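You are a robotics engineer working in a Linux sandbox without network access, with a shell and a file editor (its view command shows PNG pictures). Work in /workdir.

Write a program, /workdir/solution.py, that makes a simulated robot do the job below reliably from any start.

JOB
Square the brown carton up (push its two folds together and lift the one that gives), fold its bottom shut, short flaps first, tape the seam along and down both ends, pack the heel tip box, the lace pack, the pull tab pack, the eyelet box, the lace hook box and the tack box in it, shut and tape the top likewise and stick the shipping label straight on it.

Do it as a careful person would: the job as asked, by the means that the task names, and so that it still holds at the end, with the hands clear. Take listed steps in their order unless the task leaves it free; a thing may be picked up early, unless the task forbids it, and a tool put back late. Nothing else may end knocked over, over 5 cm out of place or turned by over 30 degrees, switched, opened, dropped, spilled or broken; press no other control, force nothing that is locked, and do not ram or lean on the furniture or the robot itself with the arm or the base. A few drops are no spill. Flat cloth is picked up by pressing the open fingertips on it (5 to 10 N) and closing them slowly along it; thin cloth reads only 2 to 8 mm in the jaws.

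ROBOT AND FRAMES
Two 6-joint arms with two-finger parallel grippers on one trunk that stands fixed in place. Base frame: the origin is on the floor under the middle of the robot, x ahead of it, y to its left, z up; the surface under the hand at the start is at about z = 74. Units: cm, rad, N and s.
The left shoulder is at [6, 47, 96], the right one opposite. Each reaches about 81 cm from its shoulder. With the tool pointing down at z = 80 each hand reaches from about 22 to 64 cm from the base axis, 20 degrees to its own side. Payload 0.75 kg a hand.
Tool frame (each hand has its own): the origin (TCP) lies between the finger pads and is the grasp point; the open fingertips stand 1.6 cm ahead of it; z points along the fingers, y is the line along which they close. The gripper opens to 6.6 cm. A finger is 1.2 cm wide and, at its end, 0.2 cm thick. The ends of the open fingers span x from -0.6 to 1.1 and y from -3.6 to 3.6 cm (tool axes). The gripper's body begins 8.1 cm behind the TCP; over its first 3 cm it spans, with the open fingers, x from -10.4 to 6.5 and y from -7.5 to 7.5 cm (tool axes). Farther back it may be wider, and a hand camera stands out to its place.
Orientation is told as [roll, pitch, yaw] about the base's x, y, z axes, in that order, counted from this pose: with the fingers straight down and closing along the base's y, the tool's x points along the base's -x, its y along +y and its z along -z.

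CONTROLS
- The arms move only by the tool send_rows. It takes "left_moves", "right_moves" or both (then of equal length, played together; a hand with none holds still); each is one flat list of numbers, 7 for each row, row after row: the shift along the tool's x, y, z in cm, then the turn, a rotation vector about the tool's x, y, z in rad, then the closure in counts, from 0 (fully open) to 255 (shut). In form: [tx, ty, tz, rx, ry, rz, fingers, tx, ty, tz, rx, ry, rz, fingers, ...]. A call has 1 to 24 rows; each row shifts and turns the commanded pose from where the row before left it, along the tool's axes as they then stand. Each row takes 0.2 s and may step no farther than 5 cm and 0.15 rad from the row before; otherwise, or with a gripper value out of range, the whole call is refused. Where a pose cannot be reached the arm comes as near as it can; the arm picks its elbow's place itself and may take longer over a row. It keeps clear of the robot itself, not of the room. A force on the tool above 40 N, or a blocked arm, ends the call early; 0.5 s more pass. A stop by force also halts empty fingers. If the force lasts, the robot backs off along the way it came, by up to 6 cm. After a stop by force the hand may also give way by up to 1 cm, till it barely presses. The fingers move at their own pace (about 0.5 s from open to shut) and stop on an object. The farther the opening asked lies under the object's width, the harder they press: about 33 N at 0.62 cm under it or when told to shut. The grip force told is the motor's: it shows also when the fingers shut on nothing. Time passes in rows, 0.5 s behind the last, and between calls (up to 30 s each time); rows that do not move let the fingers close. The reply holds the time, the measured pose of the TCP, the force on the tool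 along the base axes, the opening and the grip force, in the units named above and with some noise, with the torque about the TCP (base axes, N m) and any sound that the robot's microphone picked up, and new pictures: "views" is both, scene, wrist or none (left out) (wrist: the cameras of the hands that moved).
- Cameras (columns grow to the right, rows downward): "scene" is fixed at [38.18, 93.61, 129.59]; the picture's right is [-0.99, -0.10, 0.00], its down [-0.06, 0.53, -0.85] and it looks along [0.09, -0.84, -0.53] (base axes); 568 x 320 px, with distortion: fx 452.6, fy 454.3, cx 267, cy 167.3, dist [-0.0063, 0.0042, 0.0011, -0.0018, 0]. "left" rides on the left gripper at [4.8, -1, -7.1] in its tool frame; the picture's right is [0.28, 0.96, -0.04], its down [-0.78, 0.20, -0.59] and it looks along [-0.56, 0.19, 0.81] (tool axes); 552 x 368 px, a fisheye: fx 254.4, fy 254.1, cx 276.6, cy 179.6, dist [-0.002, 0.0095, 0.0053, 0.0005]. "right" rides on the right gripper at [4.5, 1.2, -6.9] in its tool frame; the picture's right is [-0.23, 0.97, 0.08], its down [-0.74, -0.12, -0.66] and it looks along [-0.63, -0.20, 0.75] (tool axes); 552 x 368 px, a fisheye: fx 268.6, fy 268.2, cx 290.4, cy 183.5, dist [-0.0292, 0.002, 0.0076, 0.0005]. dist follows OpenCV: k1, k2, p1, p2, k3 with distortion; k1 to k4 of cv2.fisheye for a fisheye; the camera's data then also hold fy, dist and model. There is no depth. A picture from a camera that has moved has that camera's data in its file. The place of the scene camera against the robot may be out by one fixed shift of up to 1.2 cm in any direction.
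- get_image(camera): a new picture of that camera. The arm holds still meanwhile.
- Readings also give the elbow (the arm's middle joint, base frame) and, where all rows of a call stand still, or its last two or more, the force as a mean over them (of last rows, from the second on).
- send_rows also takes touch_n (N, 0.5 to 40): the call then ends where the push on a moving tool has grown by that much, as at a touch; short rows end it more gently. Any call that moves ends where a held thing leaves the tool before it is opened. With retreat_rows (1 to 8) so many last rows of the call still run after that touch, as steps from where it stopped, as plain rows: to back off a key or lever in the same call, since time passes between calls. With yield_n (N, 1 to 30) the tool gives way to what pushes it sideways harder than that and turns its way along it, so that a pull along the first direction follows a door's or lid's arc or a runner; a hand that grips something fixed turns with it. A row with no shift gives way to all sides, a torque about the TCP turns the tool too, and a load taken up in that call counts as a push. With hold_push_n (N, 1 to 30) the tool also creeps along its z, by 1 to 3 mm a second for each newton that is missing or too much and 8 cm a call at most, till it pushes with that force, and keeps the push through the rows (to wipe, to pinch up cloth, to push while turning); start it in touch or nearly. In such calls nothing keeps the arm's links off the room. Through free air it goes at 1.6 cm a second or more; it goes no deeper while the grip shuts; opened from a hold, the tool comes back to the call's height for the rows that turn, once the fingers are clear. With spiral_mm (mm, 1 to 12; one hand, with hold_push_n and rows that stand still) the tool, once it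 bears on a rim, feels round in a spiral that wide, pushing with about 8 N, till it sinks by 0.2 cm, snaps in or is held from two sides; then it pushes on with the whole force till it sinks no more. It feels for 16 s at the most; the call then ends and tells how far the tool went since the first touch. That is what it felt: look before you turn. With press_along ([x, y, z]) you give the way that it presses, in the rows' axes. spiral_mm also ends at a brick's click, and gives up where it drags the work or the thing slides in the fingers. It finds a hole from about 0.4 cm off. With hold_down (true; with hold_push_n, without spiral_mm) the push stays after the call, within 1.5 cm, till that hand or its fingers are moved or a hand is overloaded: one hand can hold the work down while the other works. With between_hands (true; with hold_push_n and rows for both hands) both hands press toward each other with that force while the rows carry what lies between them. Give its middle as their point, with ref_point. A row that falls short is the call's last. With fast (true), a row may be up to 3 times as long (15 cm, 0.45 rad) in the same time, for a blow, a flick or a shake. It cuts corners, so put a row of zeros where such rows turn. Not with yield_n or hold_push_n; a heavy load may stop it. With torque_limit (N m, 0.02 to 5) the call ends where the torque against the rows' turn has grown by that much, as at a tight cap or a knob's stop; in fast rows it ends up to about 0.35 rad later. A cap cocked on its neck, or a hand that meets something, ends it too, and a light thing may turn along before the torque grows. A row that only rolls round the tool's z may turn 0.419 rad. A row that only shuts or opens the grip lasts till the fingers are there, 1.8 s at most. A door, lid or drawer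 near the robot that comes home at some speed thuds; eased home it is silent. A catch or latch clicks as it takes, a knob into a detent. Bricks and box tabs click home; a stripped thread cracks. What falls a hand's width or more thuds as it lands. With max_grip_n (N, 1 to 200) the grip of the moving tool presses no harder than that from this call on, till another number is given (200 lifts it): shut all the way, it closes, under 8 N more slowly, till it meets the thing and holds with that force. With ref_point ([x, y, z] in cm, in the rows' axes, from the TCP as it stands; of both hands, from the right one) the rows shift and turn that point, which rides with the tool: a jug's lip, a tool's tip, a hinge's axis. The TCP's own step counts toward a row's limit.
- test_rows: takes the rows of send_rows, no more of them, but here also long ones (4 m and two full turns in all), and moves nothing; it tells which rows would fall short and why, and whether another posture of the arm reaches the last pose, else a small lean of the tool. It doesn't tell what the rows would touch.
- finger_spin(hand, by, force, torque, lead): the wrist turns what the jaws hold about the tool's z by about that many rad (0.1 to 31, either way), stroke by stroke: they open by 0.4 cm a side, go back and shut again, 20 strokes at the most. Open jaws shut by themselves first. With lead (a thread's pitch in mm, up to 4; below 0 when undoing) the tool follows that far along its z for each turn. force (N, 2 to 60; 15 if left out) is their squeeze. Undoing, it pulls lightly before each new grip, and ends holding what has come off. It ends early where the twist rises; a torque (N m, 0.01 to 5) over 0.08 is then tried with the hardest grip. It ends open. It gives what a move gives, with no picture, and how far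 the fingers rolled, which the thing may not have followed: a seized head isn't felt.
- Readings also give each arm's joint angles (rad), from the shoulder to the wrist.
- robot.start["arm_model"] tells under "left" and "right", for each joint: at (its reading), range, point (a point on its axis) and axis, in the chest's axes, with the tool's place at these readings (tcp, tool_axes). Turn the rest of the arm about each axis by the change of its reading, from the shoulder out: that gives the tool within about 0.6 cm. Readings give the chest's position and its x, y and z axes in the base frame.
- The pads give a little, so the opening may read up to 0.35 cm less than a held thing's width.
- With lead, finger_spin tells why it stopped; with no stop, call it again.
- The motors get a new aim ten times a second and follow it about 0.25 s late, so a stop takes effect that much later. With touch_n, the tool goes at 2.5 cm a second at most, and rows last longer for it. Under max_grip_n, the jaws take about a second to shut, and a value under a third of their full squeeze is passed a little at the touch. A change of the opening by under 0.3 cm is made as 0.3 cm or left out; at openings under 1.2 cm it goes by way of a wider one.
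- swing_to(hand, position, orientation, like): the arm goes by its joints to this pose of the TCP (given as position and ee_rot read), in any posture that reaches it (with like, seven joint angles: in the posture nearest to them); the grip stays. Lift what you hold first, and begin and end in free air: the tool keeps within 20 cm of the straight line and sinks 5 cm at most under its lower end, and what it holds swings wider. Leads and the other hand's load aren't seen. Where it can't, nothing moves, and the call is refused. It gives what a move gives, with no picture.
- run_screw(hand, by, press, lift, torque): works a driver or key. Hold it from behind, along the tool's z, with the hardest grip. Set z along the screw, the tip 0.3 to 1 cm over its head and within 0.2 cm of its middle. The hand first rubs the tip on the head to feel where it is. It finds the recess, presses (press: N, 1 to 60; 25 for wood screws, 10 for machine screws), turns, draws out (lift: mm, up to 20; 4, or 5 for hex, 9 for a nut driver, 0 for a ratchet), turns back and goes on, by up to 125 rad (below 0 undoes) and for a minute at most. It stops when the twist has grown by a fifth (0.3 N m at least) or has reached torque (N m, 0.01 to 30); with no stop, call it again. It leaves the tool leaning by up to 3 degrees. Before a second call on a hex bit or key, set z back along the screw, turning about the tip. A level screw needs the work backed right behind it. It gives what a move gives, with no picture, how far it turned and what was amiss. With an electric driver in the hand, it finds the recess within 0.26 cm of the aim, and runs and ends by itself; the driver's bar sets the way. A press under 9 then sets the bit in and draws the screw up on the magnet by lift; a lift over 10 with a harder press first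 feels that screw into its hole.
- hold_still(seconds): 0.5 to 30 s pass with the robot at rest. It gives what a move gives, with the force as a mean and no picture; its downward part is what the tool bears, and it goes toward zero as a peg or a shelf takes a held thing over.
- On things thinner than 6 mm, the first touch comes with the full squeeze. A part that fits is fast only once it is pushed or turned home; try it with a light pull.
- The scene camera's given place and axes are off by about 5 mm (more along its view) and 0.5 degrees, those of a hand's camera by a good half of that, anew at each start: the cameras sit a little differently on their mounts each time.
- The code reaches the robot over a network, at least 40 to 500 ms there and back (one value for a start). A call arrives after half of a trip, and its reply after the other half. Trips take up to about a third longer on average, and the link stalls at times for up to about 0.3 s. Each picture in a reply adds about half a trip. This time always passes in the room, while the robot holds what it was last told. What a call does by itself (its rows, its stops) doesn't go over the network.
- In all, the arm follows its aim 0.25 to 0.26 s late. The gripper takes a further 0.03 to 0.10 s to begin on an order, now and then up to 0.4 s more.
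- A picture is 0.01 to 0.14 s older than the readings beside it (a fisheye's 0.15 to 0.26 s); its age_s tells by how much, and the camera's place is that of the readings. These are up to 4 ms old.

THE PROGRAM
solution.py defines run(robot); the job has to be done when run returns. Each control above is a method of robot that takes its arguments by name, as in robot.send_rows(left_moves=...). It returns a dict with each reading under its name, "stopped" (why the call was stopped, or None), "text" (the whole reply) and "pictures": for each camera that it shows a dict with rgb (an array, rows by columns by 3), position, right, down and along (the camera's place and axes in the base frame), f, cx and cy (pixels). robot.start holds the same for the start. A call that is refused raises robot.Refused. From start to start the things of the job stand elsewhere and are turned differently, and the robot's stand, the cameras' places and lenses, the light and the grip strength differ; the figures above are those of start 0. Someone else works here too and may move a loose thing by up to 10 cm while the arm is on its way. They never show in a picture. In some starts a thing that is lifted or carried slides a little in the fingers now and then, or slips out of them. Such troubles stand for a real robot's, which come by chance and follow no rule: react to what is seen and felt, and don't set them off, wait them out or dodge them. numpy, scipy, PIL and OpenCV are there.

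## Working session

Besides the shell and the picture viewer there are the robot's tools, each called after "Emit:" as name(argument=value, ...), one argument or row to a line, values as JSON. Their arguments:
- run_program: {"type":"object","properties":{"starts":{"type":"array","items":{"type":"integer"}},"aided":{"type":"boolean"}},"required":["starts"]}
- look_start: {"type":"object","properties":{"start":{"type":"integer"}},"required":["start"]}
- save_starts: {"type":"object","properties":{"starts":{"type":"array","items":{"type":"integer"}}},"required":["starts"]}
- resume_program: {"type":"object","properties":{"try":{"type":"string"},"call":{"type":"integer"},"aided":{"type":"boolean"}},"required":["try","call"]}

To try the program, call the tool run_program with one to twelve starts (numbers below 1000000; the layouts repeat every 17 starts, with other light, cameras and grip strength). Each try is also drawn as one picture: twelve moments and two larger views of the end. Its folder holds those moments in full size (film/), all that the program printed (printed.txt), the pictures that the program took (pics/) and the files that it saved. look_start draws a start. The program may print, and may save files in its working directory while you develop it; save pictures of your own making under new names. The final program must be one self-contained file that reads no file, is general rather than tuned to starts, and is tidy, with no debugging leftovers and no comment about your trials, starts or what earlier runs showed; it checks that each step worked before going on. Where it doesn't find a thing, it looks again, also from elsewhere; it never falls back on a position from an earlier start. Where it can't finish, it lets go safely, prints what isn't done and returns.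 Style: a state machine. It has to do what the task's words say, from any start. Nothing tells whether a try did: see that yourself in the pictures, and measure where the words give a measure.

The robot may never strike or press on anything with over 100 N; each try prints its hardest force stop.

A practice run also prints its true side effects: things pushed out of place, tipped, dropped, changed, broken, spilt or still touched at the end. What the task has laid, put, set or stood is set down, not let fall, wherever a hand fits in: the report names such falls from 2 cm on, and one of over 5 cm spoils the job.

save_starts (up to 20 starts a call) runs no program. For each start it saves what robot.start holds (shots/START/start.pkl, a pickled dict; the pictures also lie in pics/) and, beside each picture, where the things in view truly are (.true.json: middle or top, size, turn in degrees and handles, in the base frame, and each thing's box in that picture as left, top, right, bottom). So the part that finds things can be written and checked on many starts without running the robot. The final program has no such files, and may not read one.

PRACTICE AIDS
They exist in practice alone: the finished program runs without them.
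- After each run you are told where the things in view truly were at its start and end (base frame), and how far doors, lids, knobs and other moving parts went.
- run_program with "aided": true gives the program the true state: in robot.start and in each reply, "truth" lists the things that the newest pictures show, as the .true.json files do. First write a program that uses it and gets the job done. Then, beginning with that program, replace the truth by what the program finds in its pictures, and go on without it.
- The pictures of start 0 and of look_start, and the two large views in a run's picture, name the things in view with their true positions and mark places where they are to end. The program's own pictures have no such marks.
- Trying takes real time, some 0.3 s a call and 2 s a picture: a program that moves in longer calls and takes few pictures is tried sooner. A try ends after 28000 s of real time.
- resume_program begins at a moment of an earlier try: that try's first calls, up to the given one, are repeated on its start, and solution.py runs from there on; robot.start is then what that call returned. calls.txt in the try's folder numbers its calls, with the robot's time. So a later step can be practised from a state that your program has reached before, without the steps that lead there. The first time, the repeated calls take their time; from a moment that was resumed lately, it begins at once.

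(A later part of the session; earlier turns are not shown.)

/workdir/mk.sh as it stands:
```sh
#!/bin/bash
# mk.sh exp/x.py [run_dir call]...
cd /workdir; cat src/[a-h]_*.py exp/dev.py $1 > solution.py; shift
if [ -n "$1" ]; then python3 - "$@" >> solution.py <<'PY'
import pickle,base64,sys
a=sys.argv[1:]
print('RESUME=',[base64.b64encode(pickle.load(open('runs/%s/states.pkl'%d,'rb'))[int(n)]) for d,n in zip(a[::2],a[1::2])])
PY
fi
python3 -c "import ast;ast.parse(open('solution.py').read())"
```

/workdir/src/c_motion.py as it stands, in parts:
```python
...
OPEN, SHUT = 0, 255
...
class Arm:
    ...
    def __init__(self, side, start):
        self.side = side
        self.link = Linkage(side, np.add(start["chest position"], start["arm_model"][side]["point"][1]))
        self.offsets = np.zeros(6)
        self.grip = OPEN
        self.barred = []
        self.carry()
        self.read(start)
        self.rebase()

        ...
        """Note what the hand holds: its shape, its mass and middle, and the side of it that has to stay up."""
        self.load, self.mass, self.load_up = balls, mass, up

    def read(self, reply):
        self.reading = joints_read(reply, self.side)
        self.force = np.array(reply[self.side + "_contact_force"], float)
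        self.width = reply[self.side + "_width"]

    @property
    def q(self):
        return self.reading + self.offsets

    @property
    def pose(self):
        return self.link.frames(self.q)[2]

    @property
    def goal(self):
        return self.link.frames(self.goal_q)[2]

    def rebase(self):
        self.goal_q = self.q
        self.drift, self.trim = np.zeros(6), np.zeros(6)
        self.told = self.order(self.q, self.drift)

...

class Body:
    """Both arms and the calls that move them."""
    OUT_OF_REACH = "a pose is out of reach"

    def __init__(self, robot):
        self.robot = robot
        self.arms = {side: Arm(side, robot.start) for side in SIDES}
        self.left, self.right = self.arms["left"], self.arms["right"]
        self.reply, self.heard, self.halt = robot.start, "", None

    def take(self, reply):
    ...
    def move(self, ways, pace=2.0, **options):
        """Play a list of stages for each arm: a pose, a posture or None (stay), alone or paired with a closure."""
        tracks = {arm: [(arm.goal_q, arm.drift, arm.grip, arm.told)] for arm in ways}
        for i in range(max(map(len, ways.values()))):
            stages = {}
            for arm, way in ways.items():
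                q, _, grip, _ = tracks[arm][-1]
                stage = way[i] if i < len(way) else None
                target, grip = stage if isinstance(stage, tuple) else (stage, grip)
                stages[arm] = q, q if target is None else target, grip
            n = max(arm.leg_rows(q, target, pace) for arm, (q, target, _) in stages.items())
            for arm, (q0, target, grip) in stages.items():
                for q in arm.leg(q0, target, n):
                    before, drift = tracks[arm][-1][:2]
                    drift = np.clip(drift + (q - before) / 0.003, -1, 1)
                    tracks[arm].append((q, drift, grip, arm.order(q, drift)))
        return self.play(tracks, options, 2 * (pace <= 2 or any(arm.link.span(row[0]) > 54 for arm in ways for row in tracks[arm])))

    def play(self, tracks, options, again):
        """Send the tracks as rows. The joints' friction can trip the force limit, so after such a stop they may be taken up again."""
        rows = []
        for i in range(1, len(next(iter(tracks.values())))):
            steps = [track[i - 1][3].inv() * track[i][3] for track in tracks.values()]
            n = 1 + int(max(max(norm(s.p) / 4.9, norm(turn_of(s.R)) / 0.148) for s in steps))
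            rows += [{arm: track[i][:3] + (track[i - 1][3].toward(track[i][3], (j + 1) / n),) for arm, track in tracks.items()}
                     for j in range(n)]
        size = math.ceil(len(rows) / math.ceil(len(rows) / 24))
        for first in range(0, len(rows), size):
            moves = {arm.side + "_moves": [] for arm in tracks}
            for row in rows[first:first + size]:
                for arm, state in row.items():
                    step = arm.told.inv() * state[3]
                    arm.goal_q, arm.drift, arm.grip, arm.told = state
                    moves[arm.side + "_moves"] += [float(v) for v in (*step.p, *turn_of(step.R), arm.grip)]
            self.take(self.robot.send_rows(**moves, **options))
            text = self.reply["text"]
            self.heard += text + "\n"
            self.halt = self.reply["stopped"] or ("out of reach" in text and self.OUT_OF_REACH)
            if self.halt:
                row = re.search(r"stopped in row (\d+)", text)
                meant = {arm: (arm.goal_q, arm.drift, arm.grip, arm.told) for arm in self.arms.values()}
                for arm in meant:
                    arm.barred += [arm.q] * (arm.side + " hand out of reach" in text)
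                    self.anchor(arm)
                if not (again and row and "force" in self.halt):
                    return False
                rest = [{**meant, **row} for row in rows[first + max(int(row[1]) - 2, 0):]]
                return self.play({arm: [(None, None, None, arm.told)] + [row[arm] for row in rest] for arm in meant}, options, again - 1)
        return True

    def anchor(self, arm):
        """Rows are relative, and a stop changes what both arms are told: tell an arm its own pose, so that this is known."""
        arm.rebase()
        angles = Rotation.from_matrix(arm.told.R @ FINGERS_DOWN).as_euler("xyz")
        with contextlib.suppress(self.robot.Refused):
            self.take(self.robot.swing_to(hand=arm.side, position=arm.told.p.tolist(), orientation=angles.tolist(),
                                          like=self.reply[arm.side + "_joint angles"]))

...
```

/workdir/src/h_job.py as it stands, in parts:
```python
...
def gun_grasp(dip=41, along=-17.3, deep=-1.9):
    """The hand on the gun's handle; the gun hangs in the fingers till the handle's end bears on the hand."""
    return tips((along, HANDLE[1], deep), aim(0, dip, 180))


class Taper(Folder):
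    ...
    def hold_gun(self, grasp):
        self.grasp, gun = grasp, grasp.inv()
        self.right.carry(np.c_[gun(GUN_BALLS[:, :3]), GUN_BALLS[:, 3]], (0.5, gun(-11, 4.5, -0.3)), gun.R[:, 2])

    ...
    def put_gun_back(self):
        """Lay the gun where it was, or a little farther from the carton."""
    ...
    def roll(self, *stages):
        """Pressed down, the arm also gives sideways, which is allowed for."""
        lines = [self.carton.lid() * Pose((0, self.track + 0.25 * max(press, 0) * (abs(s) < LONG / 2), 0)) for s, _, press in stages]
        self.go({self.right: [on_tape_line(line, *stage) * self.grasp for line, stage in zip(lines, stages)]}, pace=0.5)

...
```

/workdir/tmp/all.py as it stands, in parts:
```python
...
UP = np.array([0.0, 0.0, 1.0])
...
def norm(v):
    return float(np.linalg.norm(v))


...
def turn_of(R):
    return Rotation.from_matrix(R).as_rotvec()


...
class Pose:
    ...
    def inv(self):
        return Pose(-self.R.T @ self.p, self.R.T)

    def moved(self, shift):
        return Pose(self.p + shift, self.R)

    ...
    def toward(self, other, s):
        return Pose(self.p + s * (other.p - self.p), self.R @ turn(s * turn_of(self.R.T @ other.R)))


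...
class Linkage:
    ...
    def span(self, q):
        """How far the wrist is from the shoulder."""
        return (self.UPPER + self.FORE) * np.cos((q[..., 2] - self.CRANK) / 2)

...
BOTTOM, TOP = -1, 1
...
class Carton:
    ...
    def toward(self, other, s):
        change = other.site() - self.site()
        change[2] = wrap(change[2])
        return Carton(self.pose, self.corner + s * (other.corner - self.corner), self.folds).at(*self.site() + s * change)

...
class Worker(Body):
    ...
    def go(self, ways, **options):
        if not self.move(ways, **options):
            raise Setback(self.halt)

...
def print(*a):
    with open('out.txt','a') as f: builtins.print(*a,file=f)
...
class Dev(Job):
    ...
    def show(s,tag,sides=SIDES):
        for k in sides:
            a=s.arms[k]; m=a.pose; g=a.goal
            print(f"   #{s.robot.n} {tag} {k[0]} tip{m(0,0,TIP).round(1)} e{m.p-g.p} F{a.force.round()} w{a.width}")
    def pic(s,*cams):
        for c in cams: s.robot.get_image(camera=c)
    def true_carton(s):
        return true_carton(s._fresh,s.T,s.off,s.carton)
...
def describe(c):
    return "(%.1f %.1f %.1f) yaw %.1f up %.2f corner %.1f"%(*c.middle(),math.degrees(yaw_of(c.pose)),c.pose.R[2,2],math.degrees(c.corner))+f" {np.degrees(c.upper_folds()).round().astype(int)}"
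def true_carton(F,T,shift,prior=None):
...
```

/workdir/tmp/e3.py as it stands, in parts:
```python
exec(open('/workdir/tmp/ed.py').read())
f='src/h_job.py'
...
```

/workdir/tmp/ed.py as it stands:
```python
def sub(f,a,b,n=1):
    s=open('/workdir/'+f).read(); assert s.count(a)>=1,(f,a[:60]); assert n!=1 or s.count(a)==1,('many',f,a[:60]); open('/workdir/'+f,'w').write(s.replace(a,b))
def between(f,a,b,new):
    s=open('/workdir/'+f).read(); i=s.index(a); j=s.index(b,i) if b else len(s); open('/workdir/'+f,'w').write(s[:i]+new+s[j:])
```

```bash
cd /workdir && cat runs/136_start346/out.txt | cut -c1-200
```

```text
   TXT 0 stopped in row 9 (right hand): the force on the tool passed its limit at 40 N
   TXT 4 stopped in row 3 (right hand): the force on the tool passed its limit at 40 N
up (-0.1, -0.01) 6 False [0.95 0.85] 57.4 [ 2.2 -5.7 -6.3]
slow in (-0.02, 0.04) 20 True [0.93 0.89] 56.9 [-5.2 34.4 -9.4]
slow out (0.02, -0.04) 20 True [0.95 0.85] 57.4 [  2.1 -17.4  -1. ]
mid in (-0.04, 0.08) 8 True [0.91 0.94] 56.5 [ -4.   32.4 -10.1]
mid out (0.04, -0.08) 8 True [0.95 0.85] 57.3 [  2.8 -28.2  -2.1]
   TXT 11 stopped in row 3 (right hand): the force on the tool passed its limit at 40 N
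fast in (-0.08, 0.16) 4 False [0.95 0.92] 56.7 [-1.3  9.8 -4.7]
fast out (0.08, -0.16) 4 True [1.03 0.77] 58.1 [  3.5 -30.5  -2. ]
slow out (0.06, -0.12) 24 True [1.1  0.64] 59.1 [  4.4 -34.9  -1.5]
   TXT 16 stopped in row 8 (right hand): the force on the tool passed its limit at 40 N
slow in (-0.02, 0.04) 20 False [1.1  0.65] 59.0 [  3.  -20.8  -6.6]
   TXT 19 stopped in row 4 (right hand): the force on the tool passed its limit at 40 N
q2 (-0.06, 0) 4 False [1.1  0.65] 59.0 [  2.3 -15.1  -6.3]
q3 (0, 0.12) 4 True [1.09 0.77] 58.1 [-2.8 31.4 -1.2]
   TXT 23 stopped in row 4 (right hand): the force on the tool passed its limit at 40 N
q2 (-0.06, -0.01) 4 False [1.07 0.77] 58.1 [  2.  -12.6  -3.7]
   TXT 26 right hand out of reach, approached as far as the arm can: row 2 (row 2: the arm would meet the robot's body; short by 0.4 cm and 0.017 rad)
q3 (0.01, 0.12) 4 False [1.07 0.83] 57.6 [  1.6 -11.4  -4.6]
END #28 t1147 real62
```

```bash
cd /workdir && python3 - <<'E'
exec(open('tmp/ed.py').read())
f='src/c_motion.py'
if 'stalls' not in open(f).read():
    sub(f,"        self.barred = []\n","        self.barred, self.stalls = [], 0\n")
    sub(f,'''

class Body:''','''
    def stretch(self, q):
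        return max(self.link.span(q) - 54, 0)

    def step_rows(self, before, after):
        """Into how many rows a step is cut. On a stretched arm the joints' friction can trip the force limit; from then on it creeps there."""
        step = before[3].inv() * after[3]
        creeping = min(self.stalls, 4) * self.stretch(after[0]) * abs(after[0][1] - before[0][1]) / 0.025
        return 1 + int(max(norm(step.p) / 4.9, norm(turn_of(step.R)) / 0.148, creeping))


class Body:''')
    sub(f,"any(arm.link.span(row[0]) > 54 for arm","any(arm.stretch(row[0]) for arm")
    between(f,'''        """Send the tracks as rows.''','''        size = math''','''        """Send the tracks as rows; after a stop by force they are taken up again so many times."""
        rows = []
        for i in range(1, len(next(iter(tracks.values())))):
            steps = {arm: track[i - 1:i + 1] for arm, track in tracks.items()}
            n = max(arm.step_rows(*step) for arm, step in steps.items())
            rows += [{arm: (a[0] + (b[0] - a[0]) * s, b[1], b[2], a[3].toward(b[3], s)) for arm, (a, b) in steps.items()}
                     for s in np.arange(1, n + 1) / n]
''')
    sub(f,'''                    self.anchor(arm)
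                if not (again''','''                    arm.stalls += arm.stretch(arm.q) > 0 and "(%s hand): the force" % arm.side in text
                    self.anchor(arm)
                if not (again''')
    sub(f,"[(None, None, None, arm.told)] + [row[arm]","[arm.state] + [row[arm]")
    sub(f,"meant = {arm: (arm.goal_q, arm.drift, arm.grip, arm.told) for","meant = {arm: arm.state for")
    sub(f,"tracks = {arm: [(arm.goal_q, arm.drift, arm.grip, arm.told)] for","tracks = {arm: [arm.state] for")
    sub(f,'''    def rebase(self):''','''    @property
    def state(self):
        return self.goal_q, self.drift, self.grip, self.told

    def rebase(self):''')
E
grep "^==" runs/107_start329/out.txt | tr '\n' ';'; cat > exp/rc3.py <<'E'
def main(d):
    for a in d.arms.values(): a.read(d.reply); a.stalls=0
    d.hold_gun(gun_grasp()); d.things.pop('gun'); d.taped={BOTTOM}
    for a in d.arms.values(): d.anchor(a); a.grip=SHUT
    d.pic('scene','left','right'); d.carton=d.true_carton(); print(describe(d.carton))
    d.right.stalls=1
    d.roll(d.NEAR_HALF[-1]); d.show('back'); print(d.right.link.span(d.right.q))
    d.go({d.left:[d.left.goal.moved(4*UP)]})
    d.put_gun_back()
E
./mk.sh exp/rc3.py 107_start329 $(grep -m1 "^== tape" runs/107_start329/out.txt | sed 's/.*#\([0-9]*\).*/\1/')
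```

```text
== survey #0 t0 real0 cpu0;== take_stock #55 t134 real97 cpu3;== square_up #61 t148 real124 cpu17;== stand #95 t237 real206 cpu25;== shut_short_flaps #111 t271 real240 cpu29;== shut_long_flaps #132 t333 real308 cpu41;== tape #155 t409 real404 cpu63;== turn #222 t567 real594 cpu68;== pack #253 t649 real670 cpu77;== pack #269 t683 real699 cpu80;== pack #285 t716 real726 cpu82;== pack #301 t752 real755 cpu85;== pack #319 t790 real785 cpu88;== pack #329 t813 real809 cpu98;== pack #345 t850 real840 cpu103;== shut_short_flaps #364 t888 real871 cpu106;== shut_long_flaps #388 t985 real1006 cpu144;== tape #439 t1158 real1194 cpu200;== stick_label #510 t1320 real1395 cpu204;== finish #563 t1423 real1505 cpu207;
```

Emit:
resume_program(
  try="134_start346",
  call=436,
  aided=true,
)

```text
start 346: the program ran to its end; ended at 1133 s after 13 calls; force stops 1, the hardest at 40 N; side effects: none; picture: runs/137_start346/film.png
truly, at the start (base frame, cm): brown carton middle [34.5, 18.2, 73.8], turned -72.0 degrees; heel tip box middle [35.0, 46.7, 75.9], turned -81.0 degrees; brown carton inside top [30.3, 16.8, 82.5], turned -72.0 degrees; lace pack middle [43.7, 47.9, 75.6], turned -6.0 degrees; pull tab pack middle [33.4, 55.6, 75.4], turned -150.0 degrees; eyelet box middle [45.6, 57.7, 75.6], turned 49.0 degrees; lace hook box middle [45.4, 40.2, 75.6], turned 60.0 degrees; tack box middle [35.0, 39.5, 75.6], turned -3.0 degrees; shipping label middle [64.0, -24.4, 81.2], turned -61.0 degrees; brown carton back bottom flap middle [30.7, -0.9, 74.8], turned to 0.0 degrees (shut 90.0, open 0.0); brown carton right bottom flap middle [32.2, -4.1, 74.1], turned to -0.0 degrees (shut 90.0, open 0.0); brown carton back wall middle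 [39.7, 2.0, 74.8], turned to 178.0 degrees (shut 90.0, open 0.0); brown carton front bottom flap middle [25.6, 15.3, 73.8], turned to 0.0 degrees (shut 90.0, open 0.0); brown carton right wall middle [40.7, -1.4, 74.1], turned to 2.0 degrees (shut 90.0, open 0.0); brown carton left bottom flap middle [24.9, 18.8, 74.5], turned to 0.0 degrees (shut 90.0, open 0.0); spares board middle [39.6, 48.1, 74.0], turned -1.0 degrees
truly, at the end (base frame, cm): brown carton middle [42.5, 11.4, 78.9], turned -24.0 degrees; shipping label middle [64.0, -24.4, 81.2], turned -61.0 degrees; brown carton front top flap middle [40.7, 7.4, 83.9], turned to 90.2 degrees (shut 90.0, open 0.0); red tape gun middle [39.2, -28.2, 76.6], turned 78.0 degrees; brown carton left top flap middle [31.8, 6.7, 83.6], turned to 90.0 degrees (shut 90.0, open 0.0); brown carton right top flap middle [46.1, 0.1, 83.6], turned to 90.0 degrees (shut 90.0, open 0.0); brown carton back top flap middle [37.2, -0.6, 83.9], turned to 90.2 degrees (shut 90.0, open 0.0); brown carton left wall middle [27.9, 8.4, 78.9], turned to 89.4 degrees (shut 90.0, open 0.0); brown carton right wall middle [50.1, -1.6, 78.9], turned to 89.4 degrees (shut 90.0, open 0.0); brown carton back wall middle [35.4, -4.5, 78.9], turned to 90.6 degrees (shut 90.0, open 0.0); brown carton back bottom flap middle [37.2, -0.6, 73.8], turned to 90.0 degrees (shut 90.0, open 0.0); label feeder middle [66.3, -23.1, 77.4], turned -61.0 degrees; carton leaflet middle [72.3, 11.0, 86.9], turned -83.0 degrees; spares board middle [39.6, 48.1, 74.0], turned -1.0 degrees
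truly, parts that move: brown carton back bottom flap turns from 90 (shut) to 0 (open) degrees: 0 at the start, 0 to 90 on the way, 90 at the end; brown carton right bottom flap turns from 90 (shut) to 0 (open) degrees: -0 at the start, -0 to -0 on the way, -0 at the end; brown carton back wall turns from 90 (shut) to 0 (open) degrees: 178 at the start, 90.6 to 178 on the way, 90.6 at the end; brown carton front bottom flap turns from 90 (shut) to 0 (open) degrees: 0 at the start, 0 to 0 on the way, 0 at the end; brown carton right wall turns from 90 (shut) to 0 (open) degrees: 2 at the start, 2 to 89.4 on the way, 89.4 at the end; brown carton left bottom flap turns from 90 (shut) to 0 (open) degrees: 0 at the start, 0 to 89.7 on the way, 89.7 at the end; brown carton front top flap turns from 90 (shut) to 0 (open) degrees: 90.3 at the start, 90.2 to 90.3 on the way, 90.2 at the end; brown carton left top flap turns from 90 (shut) to 0 (open) degrees: 90 at the start, 90 to 90 on the way, 90 at the end
```

```bash
cd /workdir && cat runs/137_start346/out.txt | cut -c1-300
```

```text
(39.2 3.2 79.1) yaw -24.4 up 1.00 corner 89.4 [90 90 90 90]
   #162 back l tip[41.3  9.3 84.3] e[ 0.   -0.03  0.02] F[ 1. -2. -1.] w0.0
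   #162 back r tip[ 18.9  14.5 102.3] e[ 0.04  0.02 -0.15] F[-1. 32. -1.] w2.23
55.80530184864867
   #163 begin put_gun_back cost 0.2 choice 0 ['r']
   TXT 164 heard: snap
END #168 t1133 real49
```

```bash
cd /workdir && python3 final.py && wc -l solution.py && python3 -c "import ast;ast.parse(open('solution.py').read())" && diff <(cat old/final_134.py) solution.py
```

```text
2582 lines; longest 120
2581 solution.py
504c504
<         self.barred = []
---
>         self.barred, self.stalls = [], 0
529a530,533
>     @property
>     def state(self):
>         return self.goal_q, self.drift, self.grip, self.told
> 
569a574,584
>     def stretch(self, q):
>         return max(self.link.span(q) - 54, 0)
> 
>     def step_rows(self, before, after):
>         """Into how many rows a step is cut. On a stretched arm the joints' friction can trip the force limit; from then
>         on it creeps there.
>         """
>         step = before[3].inv() * after[3]
>         creeping = min(self.stalls, 4) * self.stretch(after[0]) * abs(after[0][1] - before[0][1]) / 0.025
>         return 1 + int(max(norm(step.p) / 4.9, norm(turn_of(step.R)) / 0.148, creeping))
> 
588c603
<         tracks = {arm: [(arm.goal_q, arm.drift, arm.grip, arm.told)] for arm in ways}
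---
>         tracks = {arm: [arm.state] for arm in ways}
603c618
<                          2 * (pace <= 2 or any(arm.link.span(row[0]) > 54 for arm in ways for row in tracks[arm])))
---
>                          2 * (pace <= 2 or any(arm.stretch(row[0]) for arm in ways for row in tracks[arm])))
606,608c621
<         """Send the tracks as rows. The joints' friction can trip the force limit, so after such a stop they may be
<         taken up again.
<         """
---
>         """Send the tracks as rows; after a stop by force they are taken up again so many times."""
611,614c624,627
<             steps = [track[i - 1][3].inv() * track[i][3] for track in tracks.values()]
<             n = 1 + int(max(max(norm(s.p) / 4.9, norm(turn_of(s.R)) / 0.148) for s in steps))
<             rows += [{arm: track[i][:3] + (track[i - 1][3].toward(track[i][3], (j + 1) / n),)
<                       for arm, track in tracks.items()} for j in range(n)]
---
>             steps = {arm: track[i - 1:i + 1] for arm, track in tracks.items()}
>             n = max(arm.step_rows(*step) for arm, step in steps.items())
>             rows += [{arm: (a[0] + (b[0] - a[0]) * s, b[1], b[2], a[3].toward(b[3], s))
>                       for arm, (a, b) in steps.items()} for s in np.arange(1, n + 1) / n]
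629c642
<                 meant = {arm: (arm.goal_q, arm.drift, arm.grip, arm.told) for arm in self.arms.values()}
---
>                 meant = {arm: arm.state for arm in self.arms.values()}
631a645
>                     arm.stalls += arm.stretch(arm.q) > 0 and "(%s hand): the force" % arm.side in text
636,637c650
<                 return self.play({arm: [(None, None, None, arm.told)] + [row[arm] for row in rest] for arm in meant},
<                                  options, again - 1)
---
>                 return self.play({arm: [arm.state] + [row[arm] for row in rest] for arm in meant}, options, again - 1)
```

Emit:
run_program(
  starts=[354,355,356,357,358,359,360,361,362,363,364,365],
)

```text
start 354: the program ran to its end; ended at 1420 s after 591 calls; force stops 0; side effects: none; picture: runs/138_start354/film.png
truly, at the start (base frame, cm): brown carton middle [49.0, 7.5, 75.2], turned -95.0 degrees; heel tip box middle [72.4, 39.5, 77.3], turned 10.0 degrees; brown carton inside top [44.6, 7.9, 83.8], turned -95.0 degrees; lace pack middle [62.4, 37.3, 76.9], turned 5.0 degrees; pull tab pack middle [71.8, 31.0, 76.7], turned 82.0 degrees; eyelet box middle [73.1, 47.7, 77.1], turned 158.0 degrees; lace hook box middle [64.3, 47.5, 77.1], turned 70.0 degrees; tack box middle [64.3, 30.8, 77.0], turned -91.0 degrees; shipping label middle [74.9, -35.8, 82.5], turned -98.0 degrees; brown carton back bottom flap middle [38.1, -8.5, 76.1], turned to 0.0 degrees (shut 90.0, open 0.0); brown carton front bottom flap middle [39.7, 8.4, 75.2], turned to 0.0 degrees (shut 90.0, open 0.0); brown carton right bottom flap middle [38.2, -12.1, 75.5], turned to -0.0 degrees (shut 90.0, open 0.0); brown carton left bottom flap middle [40.4, 11.8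, 75.8], turned to 0.0 degrees (shut 90.0, open 0.0); brown carton back wall middle [47.5, -9.4, 76.1], turned to 178.0 degrees (shut 90.0, open 0.0); brown carton left wall middle [49.3, 11.0, 75.8], turned to 2.0 degrees (shut 90.0, open 0.0); brown carton back top flap middle [56.8, -10.2, 76.1], turned to 0.0 degrees (shut 90.0, open 0.0)
truly, at the end (base frame, cm): brown carton middle [51.4, -0.6, 80.2], turned -33.0 degrees; shipping label middle [44.8, -11.1, 85.5], turned -123.0 degrees; red tape gun middle [49.9, -30.5, 77.9], turned -19.0 degrees; brown carton back wall middle [42.1, -15.2, 80.2], turned to 90.4 degrees (shut 90.0, open 0.0); brown carton back top flap middle [44.4, -11.6, 85.3], turned to 90.2 degrees (shut 90.0, open 0.0); spares board middle [68.0, 39.7, 75.3], turned -177.0 degrees; brown carton back bottom flap middle [44.4, -11.6, 75.2], turned to 90.0 degrees (shut 90.0, open 0.0); brown carton left top flap middle [40.2, -3.6, 84.9], turned to 90.0 degrees (shut 90.0, open 0.0); brown carton front top flap middle [49.1, -4.2, 85.3], turned to 90.2 degrees (shut 90.0, open 0.0)
truly, parts that move: brown carton back bottom flap turns from 90 (shut) to 0 (open) degrees: 0 at the start, 0 to 90.3 on the way, 90 at the end; brown carton front bottom flap turns from 90 (shut) to 0 (open) degrees: 0 at the start, 0 to 90.3 on the way, 90 at the end; brown carton right bottom flap turns from 90 (shut) to 0 (open) degrees: -0 at the start, -2.9 to 138.6 on the way, 89.7 at the end; brown carton left bottom flap turns from 90 (shut) to 0 (open) degrees: 0 at the start, -0.8 to 144.5 on the way, 89.7 at the end; brown carton back wall turns from 90 (shut) to 0 (open) degrees: 178 at the start, 48.1 to 178 on the way, 90.4 at the end; brown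 carton left wall turns from 90 (shut) to 0 (open) degrees: 2 at the start, 2 to 131.9 on the way, 89.6 at the end; brown carton back top flap turns from 90 (shut) to 0 (open) degrees: 0 at the start, -2.9 to 90.7 on the way, 90.2 at the end; brown carton right wall turns from 90 (shut) to 0 (open) degrees: 2 at the start, 2 to 90.1 on the way, 89.6 at the end
pack: the hands have no room to work
pack: the hands have no room to work
pack: the hands have no room to work

start 355: the program ran to its end; ended at 1188 s after 536 calls; force stops 0; side effects: none; picture: runs/138_start355/film.png
truly, at the start (base frame, cm): brown carton middle [45.4, 10.3, 75.0], turned -93.0 degrees; heel tip box middle [39.8, 33.0, 77.1], turned 164.0 degrees; brown carton inside top [41.0, 10.5, 83.7], turned -93.0 degrees; lace pack middle [40.8, 41.2, 76.6], turned -46.0 degrees; pull tab pack middle [31.5, 30.6, 76.5], turned 118.0 degrees; eyelet box middle [47.3, 44.3, 76.9], turned -68.0 degrees; lace hook box middle [29.9, 44.0, 76.9], turned -91.0 degrees; tack box middle [47.6, 30.9, 76.8], turned 155.0 degrees; shipping label middle [72.8, -21.8, 82.4], turned -86.0 degrees; brown carton back bottom flap middle [35.2, -6.2, 76.0], turned to 0.0 degrees (shut 90.0, open 0.0); brown carton front bottom flap middle [36.0, 10.7, 75.0], turned to 0.0 degrees (shut 90.0, open 0.0); brown carton left bottom flap middle [36.6, 14.2, 75.7], turned to 0.0 degrees (shut 90.0, open 0.0); brown carton back wall middle [44.6, -6.7, 76.0], turned to 178.0 degrees (shut 90.0, open 0.0); brown carton left wall middle [45.6, 13.8, 75.7], turned to 2.0 degrees (shut 90.0, open 0.0); spares board middle [39.4, 37.7, 75.2], turned 94.0 degrees; brown carton back top flap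 middle [53.9, -7.2, 76.0], turned to 0.0 degrees (shut 90.0, open 0.0)
truly, at the end (base frame, cm): brown carton middle [47.5, 4.5, 80.1], turned -28.0 degrees; shipping label middle [41.4, -6.3, 85.4], turned -119.0 degrees; spares board middle [39.4, 37.7, 75.2], turned 94.0 degrees; red tape gun middle [48.3, -28.9, 77.8], turned 32.0 degrees; brown carton back wall middle [39.6, -11.0, 80.1], turned to 91.3 degrees (shut 90.0, open 0.0); brown carton back top flap middle [41.6, -7.2, 85.2], turned to 90.2 degrees (shut 90.0, open 0.0); brown carton right top flap middle [50.4, -7.1, 84.8], turned to 90.0 degrees (shut 90.0, open 0.0); brown carton right wall middle [54.3, -9.0, 80.1], turned to 88.7 degrees (shut 90.0, open 0.0)
truly, parts that move: brown carton back bottom flap turns from 90 (shut) to 0 (open) degrees: 0 at the start, 0 to 90.3 on the way, 90 at the end; brown carton front bottom flap turns from 90 (shut) to 0 (open) degrees: 0 at the start, -0.8 to 90.3 on the way, 90 at the end; brown carton left bottom flap turns from 90 (shut) to 0 (open) degrees: 0 at the start, 0 to 141.6 on the way, 89.8 at the end; brown carton back wall turns from 90 (shut) to 0 (open) degrees: 178 at the start, 47.1 to 178 on the way, 91.3 at the end; brown carton left wall turns from 90 (shut) to 0 (open) degrees: 2 at the start, 2 to 132.9 on the way, 88.7 at the end; brown carton back top flap turns from 90 (shut) to 0 (open) degrees: 0 at the start, -1.9 to 90.5 on the way, 90.2 at the end; brown carton left top flap turns from 90 (shut) to 0 (open) degrees: 0 at the start, 0 to 122.7 on the way, 90 at the end; brown carton right wall turns from 90 (shut) to 0 (open) degrees: 2 at the start, 2 to 89.4 on the way, 88.7 at the end

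start 356: the program ran to its end; ended at 1248 s after 519 calls; force stops 0; side effects: none; picture: runs/138_start356/film.png
truly, at the start (base frame, cm): brown carton middle [37.3, -1.6, 73.6], turned -81.0 degrees; heel tip box middle [35.4, 32.1, 75.7], turned 64.0 degrees; brown carton inside top [32.9, -2.2, 82.3], turned -81.0 degrees; lace pack middle [45.6, 39.3, 75.2], turned -150.0 degrees; pull tab pack middle [30.6, 39.6, 75.1], turned -78.0 degrees; eyelet box middle [41.4, 44.7, 75.5], turned 156.0 degrees; lace hook box middle [41.0, 25.3, 75.5], turned 17.0 degrees; tack box middle [49.3, 32.0, 75.4], turned 76.0 degrees; shipping label middle [73.3, -35.4, 80.9], turned -85.0 degrees; spares board middle [40.3, 35.7, 73.7], turned 28.0 degrees; brown carton left bottom flap middle [27.9, 0.5, 74.3], turned to 0.0 degrees (shut 90.0, open 0.0); brown carton front bottom flap middle [28.0, -3.0, 73.6], turned to 0.0 degrees (shut 90.0, open 0.0); brown carton left wall middle [36.7, 1.9, 74.3], turned to 2.0 degrees (shut 90.0, open 0.0); brown carton back bottom flap middle [30.6, -19.8, 74.6], turned to 0.0 degrees (shut 90.0, open 0.0); brown carton back wall middle [39.9, -18.3, 74.6], turned to 178.0 degrees (shut 90.0, open 0.0); brown carton left top flap middle [45.6, 3.3, 74.3], turned to 0.0 degrees (shut 90.0, open 0.0)
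truly, at the end (base frame, cm): brown carton middle [44.2, -1.0, 78.7], turned -31.0 degrees; shipping label middle [38.0, -11.6, 83.9], turned -120.0 degrees; spares board middle [40.3, 35.7, 73.7], turned 28.0 degrees; red tape gun middle [50.4, -39.0, 76.3], turned -5.0 degrees; brown carton back top flap middle [37.8, -12.3, 83.7], turned to 90.2 degrees (shut 90.0, open 0.0); brown carton back wall middle [35.6, -16.1, 78.7], turned to 91.2 degrees (shut 90.0, open 0.0); brown carton right top flap middle [46.6, -12.6, 83.3], turned to 90.0 degrees (shut 90.0, open 0.0); brown carton right wall middle [50.4, -14.8, 78.7], turned to 88.8 degrees (shut 90.0, open 0.0); brown carton back bottom flap middle [37.8, -12.3, 73.6], turned to 90.0 degrees (shut 90.0, open 0.0); brown carton front top flap middle [42.0, -4.7, 83.7], turned to 90.2 degrees (shut 90.0, open 0.0); brown carton left top flap middle [33.2, -4.4, 83.3], turned to 90.0 degrees (shut 90.0, open 0.0)
truly, parts that move: brown carton left bottom flap turns from 90 (shut) to 0 (open) degrees: 0 at the start, -0.8 to 142.2 on the way, 89.8 at the end; brown carton front bottom flap turns from 90 (shut) to 0 (open) degrees: 0 at the start, -0.7 to 90.3 on the way, 90 at the end; brown carton left wall turns from 90 (shut) to 0 (open) degrees: 2 at the start, 2 to 97.8 on the way, 88.8 at the end; brown carton back bottom flap turns from 90 (shut) to 0 (open) degrees: 0 at the start, 0 to 90.3 on the way, 90 at the end; brown carton back wall turns from 90 (shut) to 0 (open) degrees: 178 at the start, 47.9 to 178 on the way, 91.2 at the end; brown carton left top flap turns from 90 (shut) to 0 (open) degrees: 0 at the start, 0 to 116.3 on the way, 90 at the end; brown carton right bottom flap turns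 from 90 (shut) to 0 (open) degrees: -0 at the start, -2.1 to 142.2 on the way, 89.7 at the end; brown carton right wall turns from 90 (shut) to 0 (open) degrees: 2 at the start, 2 to 132.1 on the way, 88.8 at the end

start 357: the program ran to its end; ended at 1208 s after 534 calls; force stops 0; side effects: none; picture: runs/138_start357/film.png
truly, at the start (base frame, cm): brown carton middle [41.6, 9.6, 74.2], turned -88.0 degrees; heel tip box middle [66.9, 41.7, 76.5], turned 143.0 degrees; brown carton inside top [37.1, 9.5, 82.9], turned -88.0 degrees; lace pack middle [59.4, 33.4, 75.9], turned 64.0 degrees; pull tab pack middle [72.6, 34.2, 75.8], turned 44.0 degrees; eyelet box middle [52.0, 36.4, 76.2], turned 74.0 degrees; lace hook box middle [63.9, 26.4, 76.2], turned 145.0 degrees; tack box middle [59.4, 44.3, 76.1], turned 78.0 degrees; shipping label middle [62.0, -42.8, 81.6], turned -89.0 degrees; brown carton back bottom flap middle [32.7, -7.7, 75.2], turned to 0.0 degrees (shut 90.0, open 0.0); brown carton front bottom flap middle [32.2, 9.3, 74.2], turned to 0.0 degrees (shut 90.0, open 0.0); brown carton left bottom flap middle [32.5, 12.8, 74.9], turned to 0.0 degrees (shut 90.0, open 0.0); brown carton back wall middle [42.1, -7.4, 75.2], turned to 178.0 degrees (shut 90.0, open 0.0); brown carton left wall middle [41.5, 13.1, 74.9], turned to 2.0 degrees (shut 90.0, open 0.0); brown carton back top flap middle [51.5, -7.1, 75.2], turned to 0.0 degrees (shut 90.0, open 0.0); brown carton front top flap middle [51.0, 9.9, 74.2], turned to 0.0 degrees (shut 90.0, open 0.0)
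truly, at the end (base frame, cm): brown carton middle [42.3, -2.3, 79.3], turned -19.0 degrees; shipping label middle [38.4, -14.2, 84.5], turned -109.0 degrees; red tape gun middle [39.5, -33.5, 76.9], turned -7.0 degrees; brown carton back top flap middle [38.1, -14.7, 84.3], turned to 90.2 degrees (shut 90.0, open 0.0); brown carton back wall middle [36.7, -18.8, 79.3], turned to 89.8 degrees (shut 90.0, open 0.0); label feeder middle [64.6, -42.8, 77.8], turned -89.0 degrees; brown carton left top flap middle [32.1, -8.0, 84.0], turned to 90.0 degrees (shut 90.0, open 0.0); spares board middle [62.6, 35.7, 74.3], turned -132.0 degrees; brown carton front top flap middle [41.0, -6.4, 84.3], turned to 90.2 degrees (shut 90.0, open 0.0); brown carton left wall middle [28.0, -6.6, 79.3], turned to 90.2 degrees (shut 90.0, open 0.0)
truly, parts that move: brown carton back bottom flap turns from 90 (shut) to 0 (open) degrees: 0 at the start, 0 to 90.3 on the way, 90 at the end; brown carton front bottom flap turns from 90 (shut) to 0 (open) degrees: 0 at the start, -0.7 to 90.3 on the way, 90 at the end; brown carton left bottom flap turns from 90 (shut) to 0 (open) degrees: 0 at the start, -0.2 to 140.5 on the way, 89.7 at the end; brown carton back wall turns from 90 (shut) to 0 (open) degrees: 178 at the start, 47.3 to 178 on the way, 89.8 at the end; brown carton left wall turns from 90 (shut) to 0 (open) degrees: 2 at the start, 2 to 96.5 on the way, 90.2 at the end; brown carton back top flap turns from 90 (shut) to 0 (open) degrees: 0 at the start, 0 to 90.5 on the way, 90.2 at the end; brown carton front top flap turns from 90 (shut) to 0 (open) degrees: 0 at the start, -0.4 to 90.3 on the way, 90.2 at the end; brown carton left top flap turns from 90 (shut) to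 0 (open) degrees: 0 at the start, 0 to 117.2 on the way, 90 at the end

start 358: the program ran to its end; ended at 1351 s after 534 calls; force stops 1, the hardest at 40 N; side effects: none; picture: runs/138_start358/film.png
truly, at the start (base frame, cm): brown carton middle [43.6, 16.4, 74.9], turned -77.0 degrees; heel tip box middle [27.8, 41.4, 77.2], turned 5.0 degrees; brown carton inside top [39.2, 15.4, 83.6], turned -77.0 degrees; lace pack middle [24.3, 47.4, 76.5], turned 6.0 degrees; pull tab pack middle [37.9, 46.7, 76.4], turned 49.0 degrees; eyelet box middle [41.0, 39.3, 76.9], turned 146.0 degrees; lace hook box middle [32.9, 53.5, 76.9], turned -70.0 degrees; tack box middle [32.1, 34.1, 76.8], turned 155.0 degrees; shipping label middle [73.1, -24.3, 82.3], turned -78.0 degrees; brown carton back bottom flap middle [38.2, -2.3, 75.9], turned to 0.0 degrees (shut 90.0, open 0.0); spares board middle [32.5, 44.2, 75.0], turned 30.0 degrees; brown carton front bottom flap middle [34.4, 14.3, 74.9], turned to 0.0 degrees (shut 90.0, open 0.0); brown carton right bottom flap middle [39.3, -5.6, 75.2], turned to -0.0 degrees (shut 90.0, open 0.0); brown carton left bottom flap middle [34.1, 17.8, 75.6], turned to 0.0 degrees (shut 90.0, open 0.0); brown carton back wall middle [47.3, -0.2, 75.9], turned to 178.0 degrees (shut 90.0, open 0.0); brown carton left wall middle [42.8, 19.8, 75.6], turned to 2.0 degrees (shut 90.0, open 0.0)
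truly, at the end (base frame, cm): brown carton middle [43.7, 7.9, 80.0], turned -27.0 degrees; shipping label middle [38.3, -3.5, 85.3], turned -117.0 degrees; spares board middle [32.5, 44.2, 75.0], turned 30.0 degrees; red tape gun middle [48.6, -23.0, 77.7], turned 39.0 degrees; brown carton back wall middle [36.2, -7.8, 80.0], turned to 91.3 degrees (shut 90.0, open 0.0); brown carton back top flap middle [38.1, -3.9, 85.1], turned to 90.2 degrees (shut 90.0, open 0.0); brown carton front top flap middle [41.8, 4.0, 85.1], turned to 90.2 degrees (shut 90.0, open 0.0); brown carton left top flap middle [33.0, 3.7, 84.7], turned to 89.9 degrees (shut 90.0, open 0.0); brown carton right top flap middle [46.9, -3.6, 84.7], turned to 89.9 degrees (shut 90.0, open 0.0); brown carton left wall middle [29.1, 5.6, 80.0], turned to 88.7 degrees (shut 90.0, open 0.0)
truly, parts that move: brown carton back bottom flap turns from 90 (shut) to 0 (open) degrees: 0 at the start, 0 to 90.3 on the way, 90 at the end; brown carton front bottom flap turns from 90 (shut) to 0 (open) degrees: 0 at the start, -0.9 to 90.3 on the way, 90 at the end; brown carton right bottom flap turns from 90 (shut) to 0 (open) degrees: -0 at the start, -0 to 144 on the way, 89.7 at the end; brown carton left bottom flap turns from 90 (shut) to 0 (open) degrees: 0 at the start, -1.7 to 142.4 on the way, 89.7 at the end; brown carton back wall turns from 90 (shut) to 0 (open) degrees: 178 at the start, 47.9 to 178 on the way, 91.3 at the end; brown carton left wall turns from 90 (shut) to 0 (open) degrees: 2 at the start, 2 to 96.9 on the way, 88.7 at the end; brown carton left top flap turns from 90 (shut) to 0 (open) degrees: 0 at the start, 0 to 117 on the way, 89.9 at the end; brown carton front top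 flap turns from 90 (shut) to 0 (open) degrees: 0 at the start, -0.4 to 90.5 on the way, 90.2 at the end

start 359: the program ran to its end; ended at 1458 s after 562 calls; force stops 0; side effects: none; picture: runs/138_start359/film.png
truly, at the start (base frame, cm): brown carton middle [41.2, 12.5, 74.2], turned -68.0 degrees; heel tip box middle [36.1, 32.2, 76.4], turned -55.0 degrees; brown carton inside top [37.1, 10.8, 82.9], turned -68.0 degrees; lace pack middle [32.8, 41.7, 75.8], turned -18.0 degrees; pull tab pack middle [27.5, 29.2, 75.7], turned 12.0 degrees; eyelet box middle [26.4, 37.2, 76.1], turned 135.0 degrees; lace hook box middle [42.3, 42.5, 76.1], turned 169.0 degrees; tack box middle [44.7, 34.8, 76.0], turned 39.0 degrees; shipping label middle [71.9, -32.7, 81.6], turned -95.0 degrees; brown carton front bottom flap middle [32.5, 9.0, 74.2], turned to 0.0 degrees (shut 90.0, open 0.0); brown carton left bottom flap middle [31.5, 12.4, 74.9], turned to 0.0 degrees (shut 90.0, open 0.0); brown carton back bottom flap middle [38.9, -6.8, 75.2], turned to 0.0 degrees (shut 90.0, open 0.0); brown carton right bottom flap middle [40.6, -9.9, 74.5], turned to -0.0 degrees (shut 90.0, open 0.0); brown carton left wall middle [39.9, 15.7, 74.9], turned to 2.0 degrees (shut 90.0, open 0.0); brown carton back wall middle [47.6, -3.2, 75.2], turned to 178.0 degrees (shut 90.0, open 0.0); brown carton right wall middle [48.9, -6.5, 74.5], turned to 2.0 degrees (shut 90.0, open 0.0)
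truly, at the end (base frame, cm): brown carton middle [43.2, -1.1, 79.3], turned -31.0 degrees; shipping label middle [37.0, -12.2, 84.5], turned -121.0 degrees; spares board middle [34.7, 36.5, 74.3], turned 104.0 degrees; red tape gun middle [46.7, -34.5, 76.9], turned -10.0 degrees; brown carton back top flap middle [37.1, -12.7, 84.3], turned to 90.2 degrees (shut 90.0, open 0.0); brown carton back wall middle [34.9, -16.4, 79.3], turned to 92.0 degrees (shut 90.0, open 0.0); brown carton right top flap middle [45.7, -12.9, 84.0], turned to 90.0 degrees (shut 90.0, open 0.0); brown carton right wall middle [49.5, -15.0, 79.3], turned to 88.0 degrees (shut 90.0, open 0.0); brown carton back bottom flap middle [37.1, -12.7, 74.2], turned to 90.0 degrees (shut 90.0, open 0.0); brown carton front top flap middle [41.0, -4.9, 84.3], turned to 90.2 degrees (shut 90.0, open 0.0); brown carton left top flap middle [32.3, -4.6, 84.0], turned to 90.0 degrees (shut 90.0, open 0.0)
truly, parts that move: brown carton front bottom flap turns from 90 (shut) to 0 (open) degrees: 0 at the start, -1.8 to 90.3 on the way, 90 at the end; brown carton left bottom flap turns from 90 (shut) to 0 (open) degrees: 0 at the start, -0.6 to 147.7 on the way, 89.7 at the end; brown carton back bottom flap turns from 90 (shut) to 0 (open) degrees: 0 at the start, 0 to 90.3 on the way, 90 at the end; brown carton right bottom flap turns from 90 (shut) to 0 (open) degrees: -0 at the start, -0.7 to 146.3 on the way, 89.7 at the end; brown carton left wall turns from 90 (shut) to 0 (open) degrees: 2 at the start, 2 to 95.7 on the way, 88 at the end; brown carton back wall turns from 90 (shut) to 0 (open) degrees: 178 at the start, 48.1 to 178 on the way, 92 at the end; brown carton right wall turns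 from 90 (shut) to 0 (open) degrees: 2 at the start, 2 to 131.9 on the way, 88 at the end; brown carton left top flap turns from 90 (shut) to 0 (open) degrees: 0 at the start, 0 to 120.1 on the way, 90 at the end

start 360: the program ran to its end; ended at 709 s after 345 calls; force stops 1, the hardest at 40 N; side effects: order gun is still touched; picture: runs/138_start360/film.png
truly, at the start (base frame, cm): brown carton middle [44.0, 9.2, 74.8], turned -90.0 degrees; heel tip box middle [63.6, 41.4, 76.9], turned 78.0 degrees; brown carton inside top [39.5, 9.2, 83.5], turned -90.0 degrees; lace pack middle [52.8, 44.0, 76.5], turned -23.0 degrees; pull tab pack middle [61.2, 32.9, 76.3], turned -13.0 degrees; eyelet box middle [49.2, 34.3, 76.7], turned -102.0 degrees; lace hook box middle [52.1, 51.6, 76.7], turned -94.0 degrees; tack box middle [62.6, 50.8, 76.6], turned 62.0 degrees; shipping label middle [72.4, -27.5, 82.1], turned -101.0 degrees; brown carton back bottom flap middle [34.5, -7.8, 75.8], turned to 0.0 degrees (shut 90.0, open 0.0); brown carton back wall middle [43.9, -7.8, 75.8], turned to 178.0 degrees (shut 90.0, open 0.0); brown carton front bottom flap middle [34.6, 9.2, 74.8], turned to 0.0 degrees (shut 90.0, open 0.0); brown carton left bottom flap middle [35.0, 12.7, 75.5], turned to 0.0 degrees (shut 90.0, open 0.0); brown carton left wall middle [44.0, 12.7, 75.5], turned to 2.0 degrees (shut 90.0, open 0.0); brown carton back top flap middle [53.3, -7.9, 75.8], turned to 0.0 degrees (shut 90.0, open 0.0); brown carton front top flap middle [53.4, 9.1, 74.8], turned to 0.0 degrees (shut 90.0, open 0.0)
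truly, at the end (base frame, cm): brown carton middle [42.2, -20.1, 88.3], turned -25.0 degrees; heel tip box middle [63.6, 41.4, 76.9], turned 78.0 degrees; brown carton inside top [45.9, -12.2, 92.7], turned -25.0 degrees; lace pack middle [52.8, 44.0, 76.5], turned -23.0 degrees; pull tab pack middle [61.2, 32.9, 76.3], turned -13.0 degrees; eyelet box middle [49.2, 34.3, 76.7], turned -102.0 degrees; lace hook box middle [52.1, 51.6, 76.7], turned -94.0 degrees; tack box middle [62.6, 50.8, 76.6], turned 62.0 degrees; shipping label middle [72.4, -27.5, 82.1], turned -101.0 degrees; red tape gun middle [32.4, -44.2, 101.7], turned 179.0 degrees; brown carton front bottom flap middle [44.0, -16.1, 93.3], turned to 90.2 degrees (shut 90.0, open 0.0); brown carton right bottom flap middle [53.4, -15.5, 92.9], turned to 89.9 degrees (shut 90.0, open 0.0); brown carton front top flap middle [42.2, -20.0, 78.9], turned to 0.2 degrees (shut 90.0, open 0.0); brown carton left bottom flap middle [38.9, -9.2, 92.9], turned to 89.9 degrees (shut 90.0, open 0.0); spares board middle [57.7, 42.3, 74.9], turned 174.0 degrees; brown carton right wall middle [57.2, -17.4, 88.3], turned to 87.7 degrees (shut 90.0, open 0.0)
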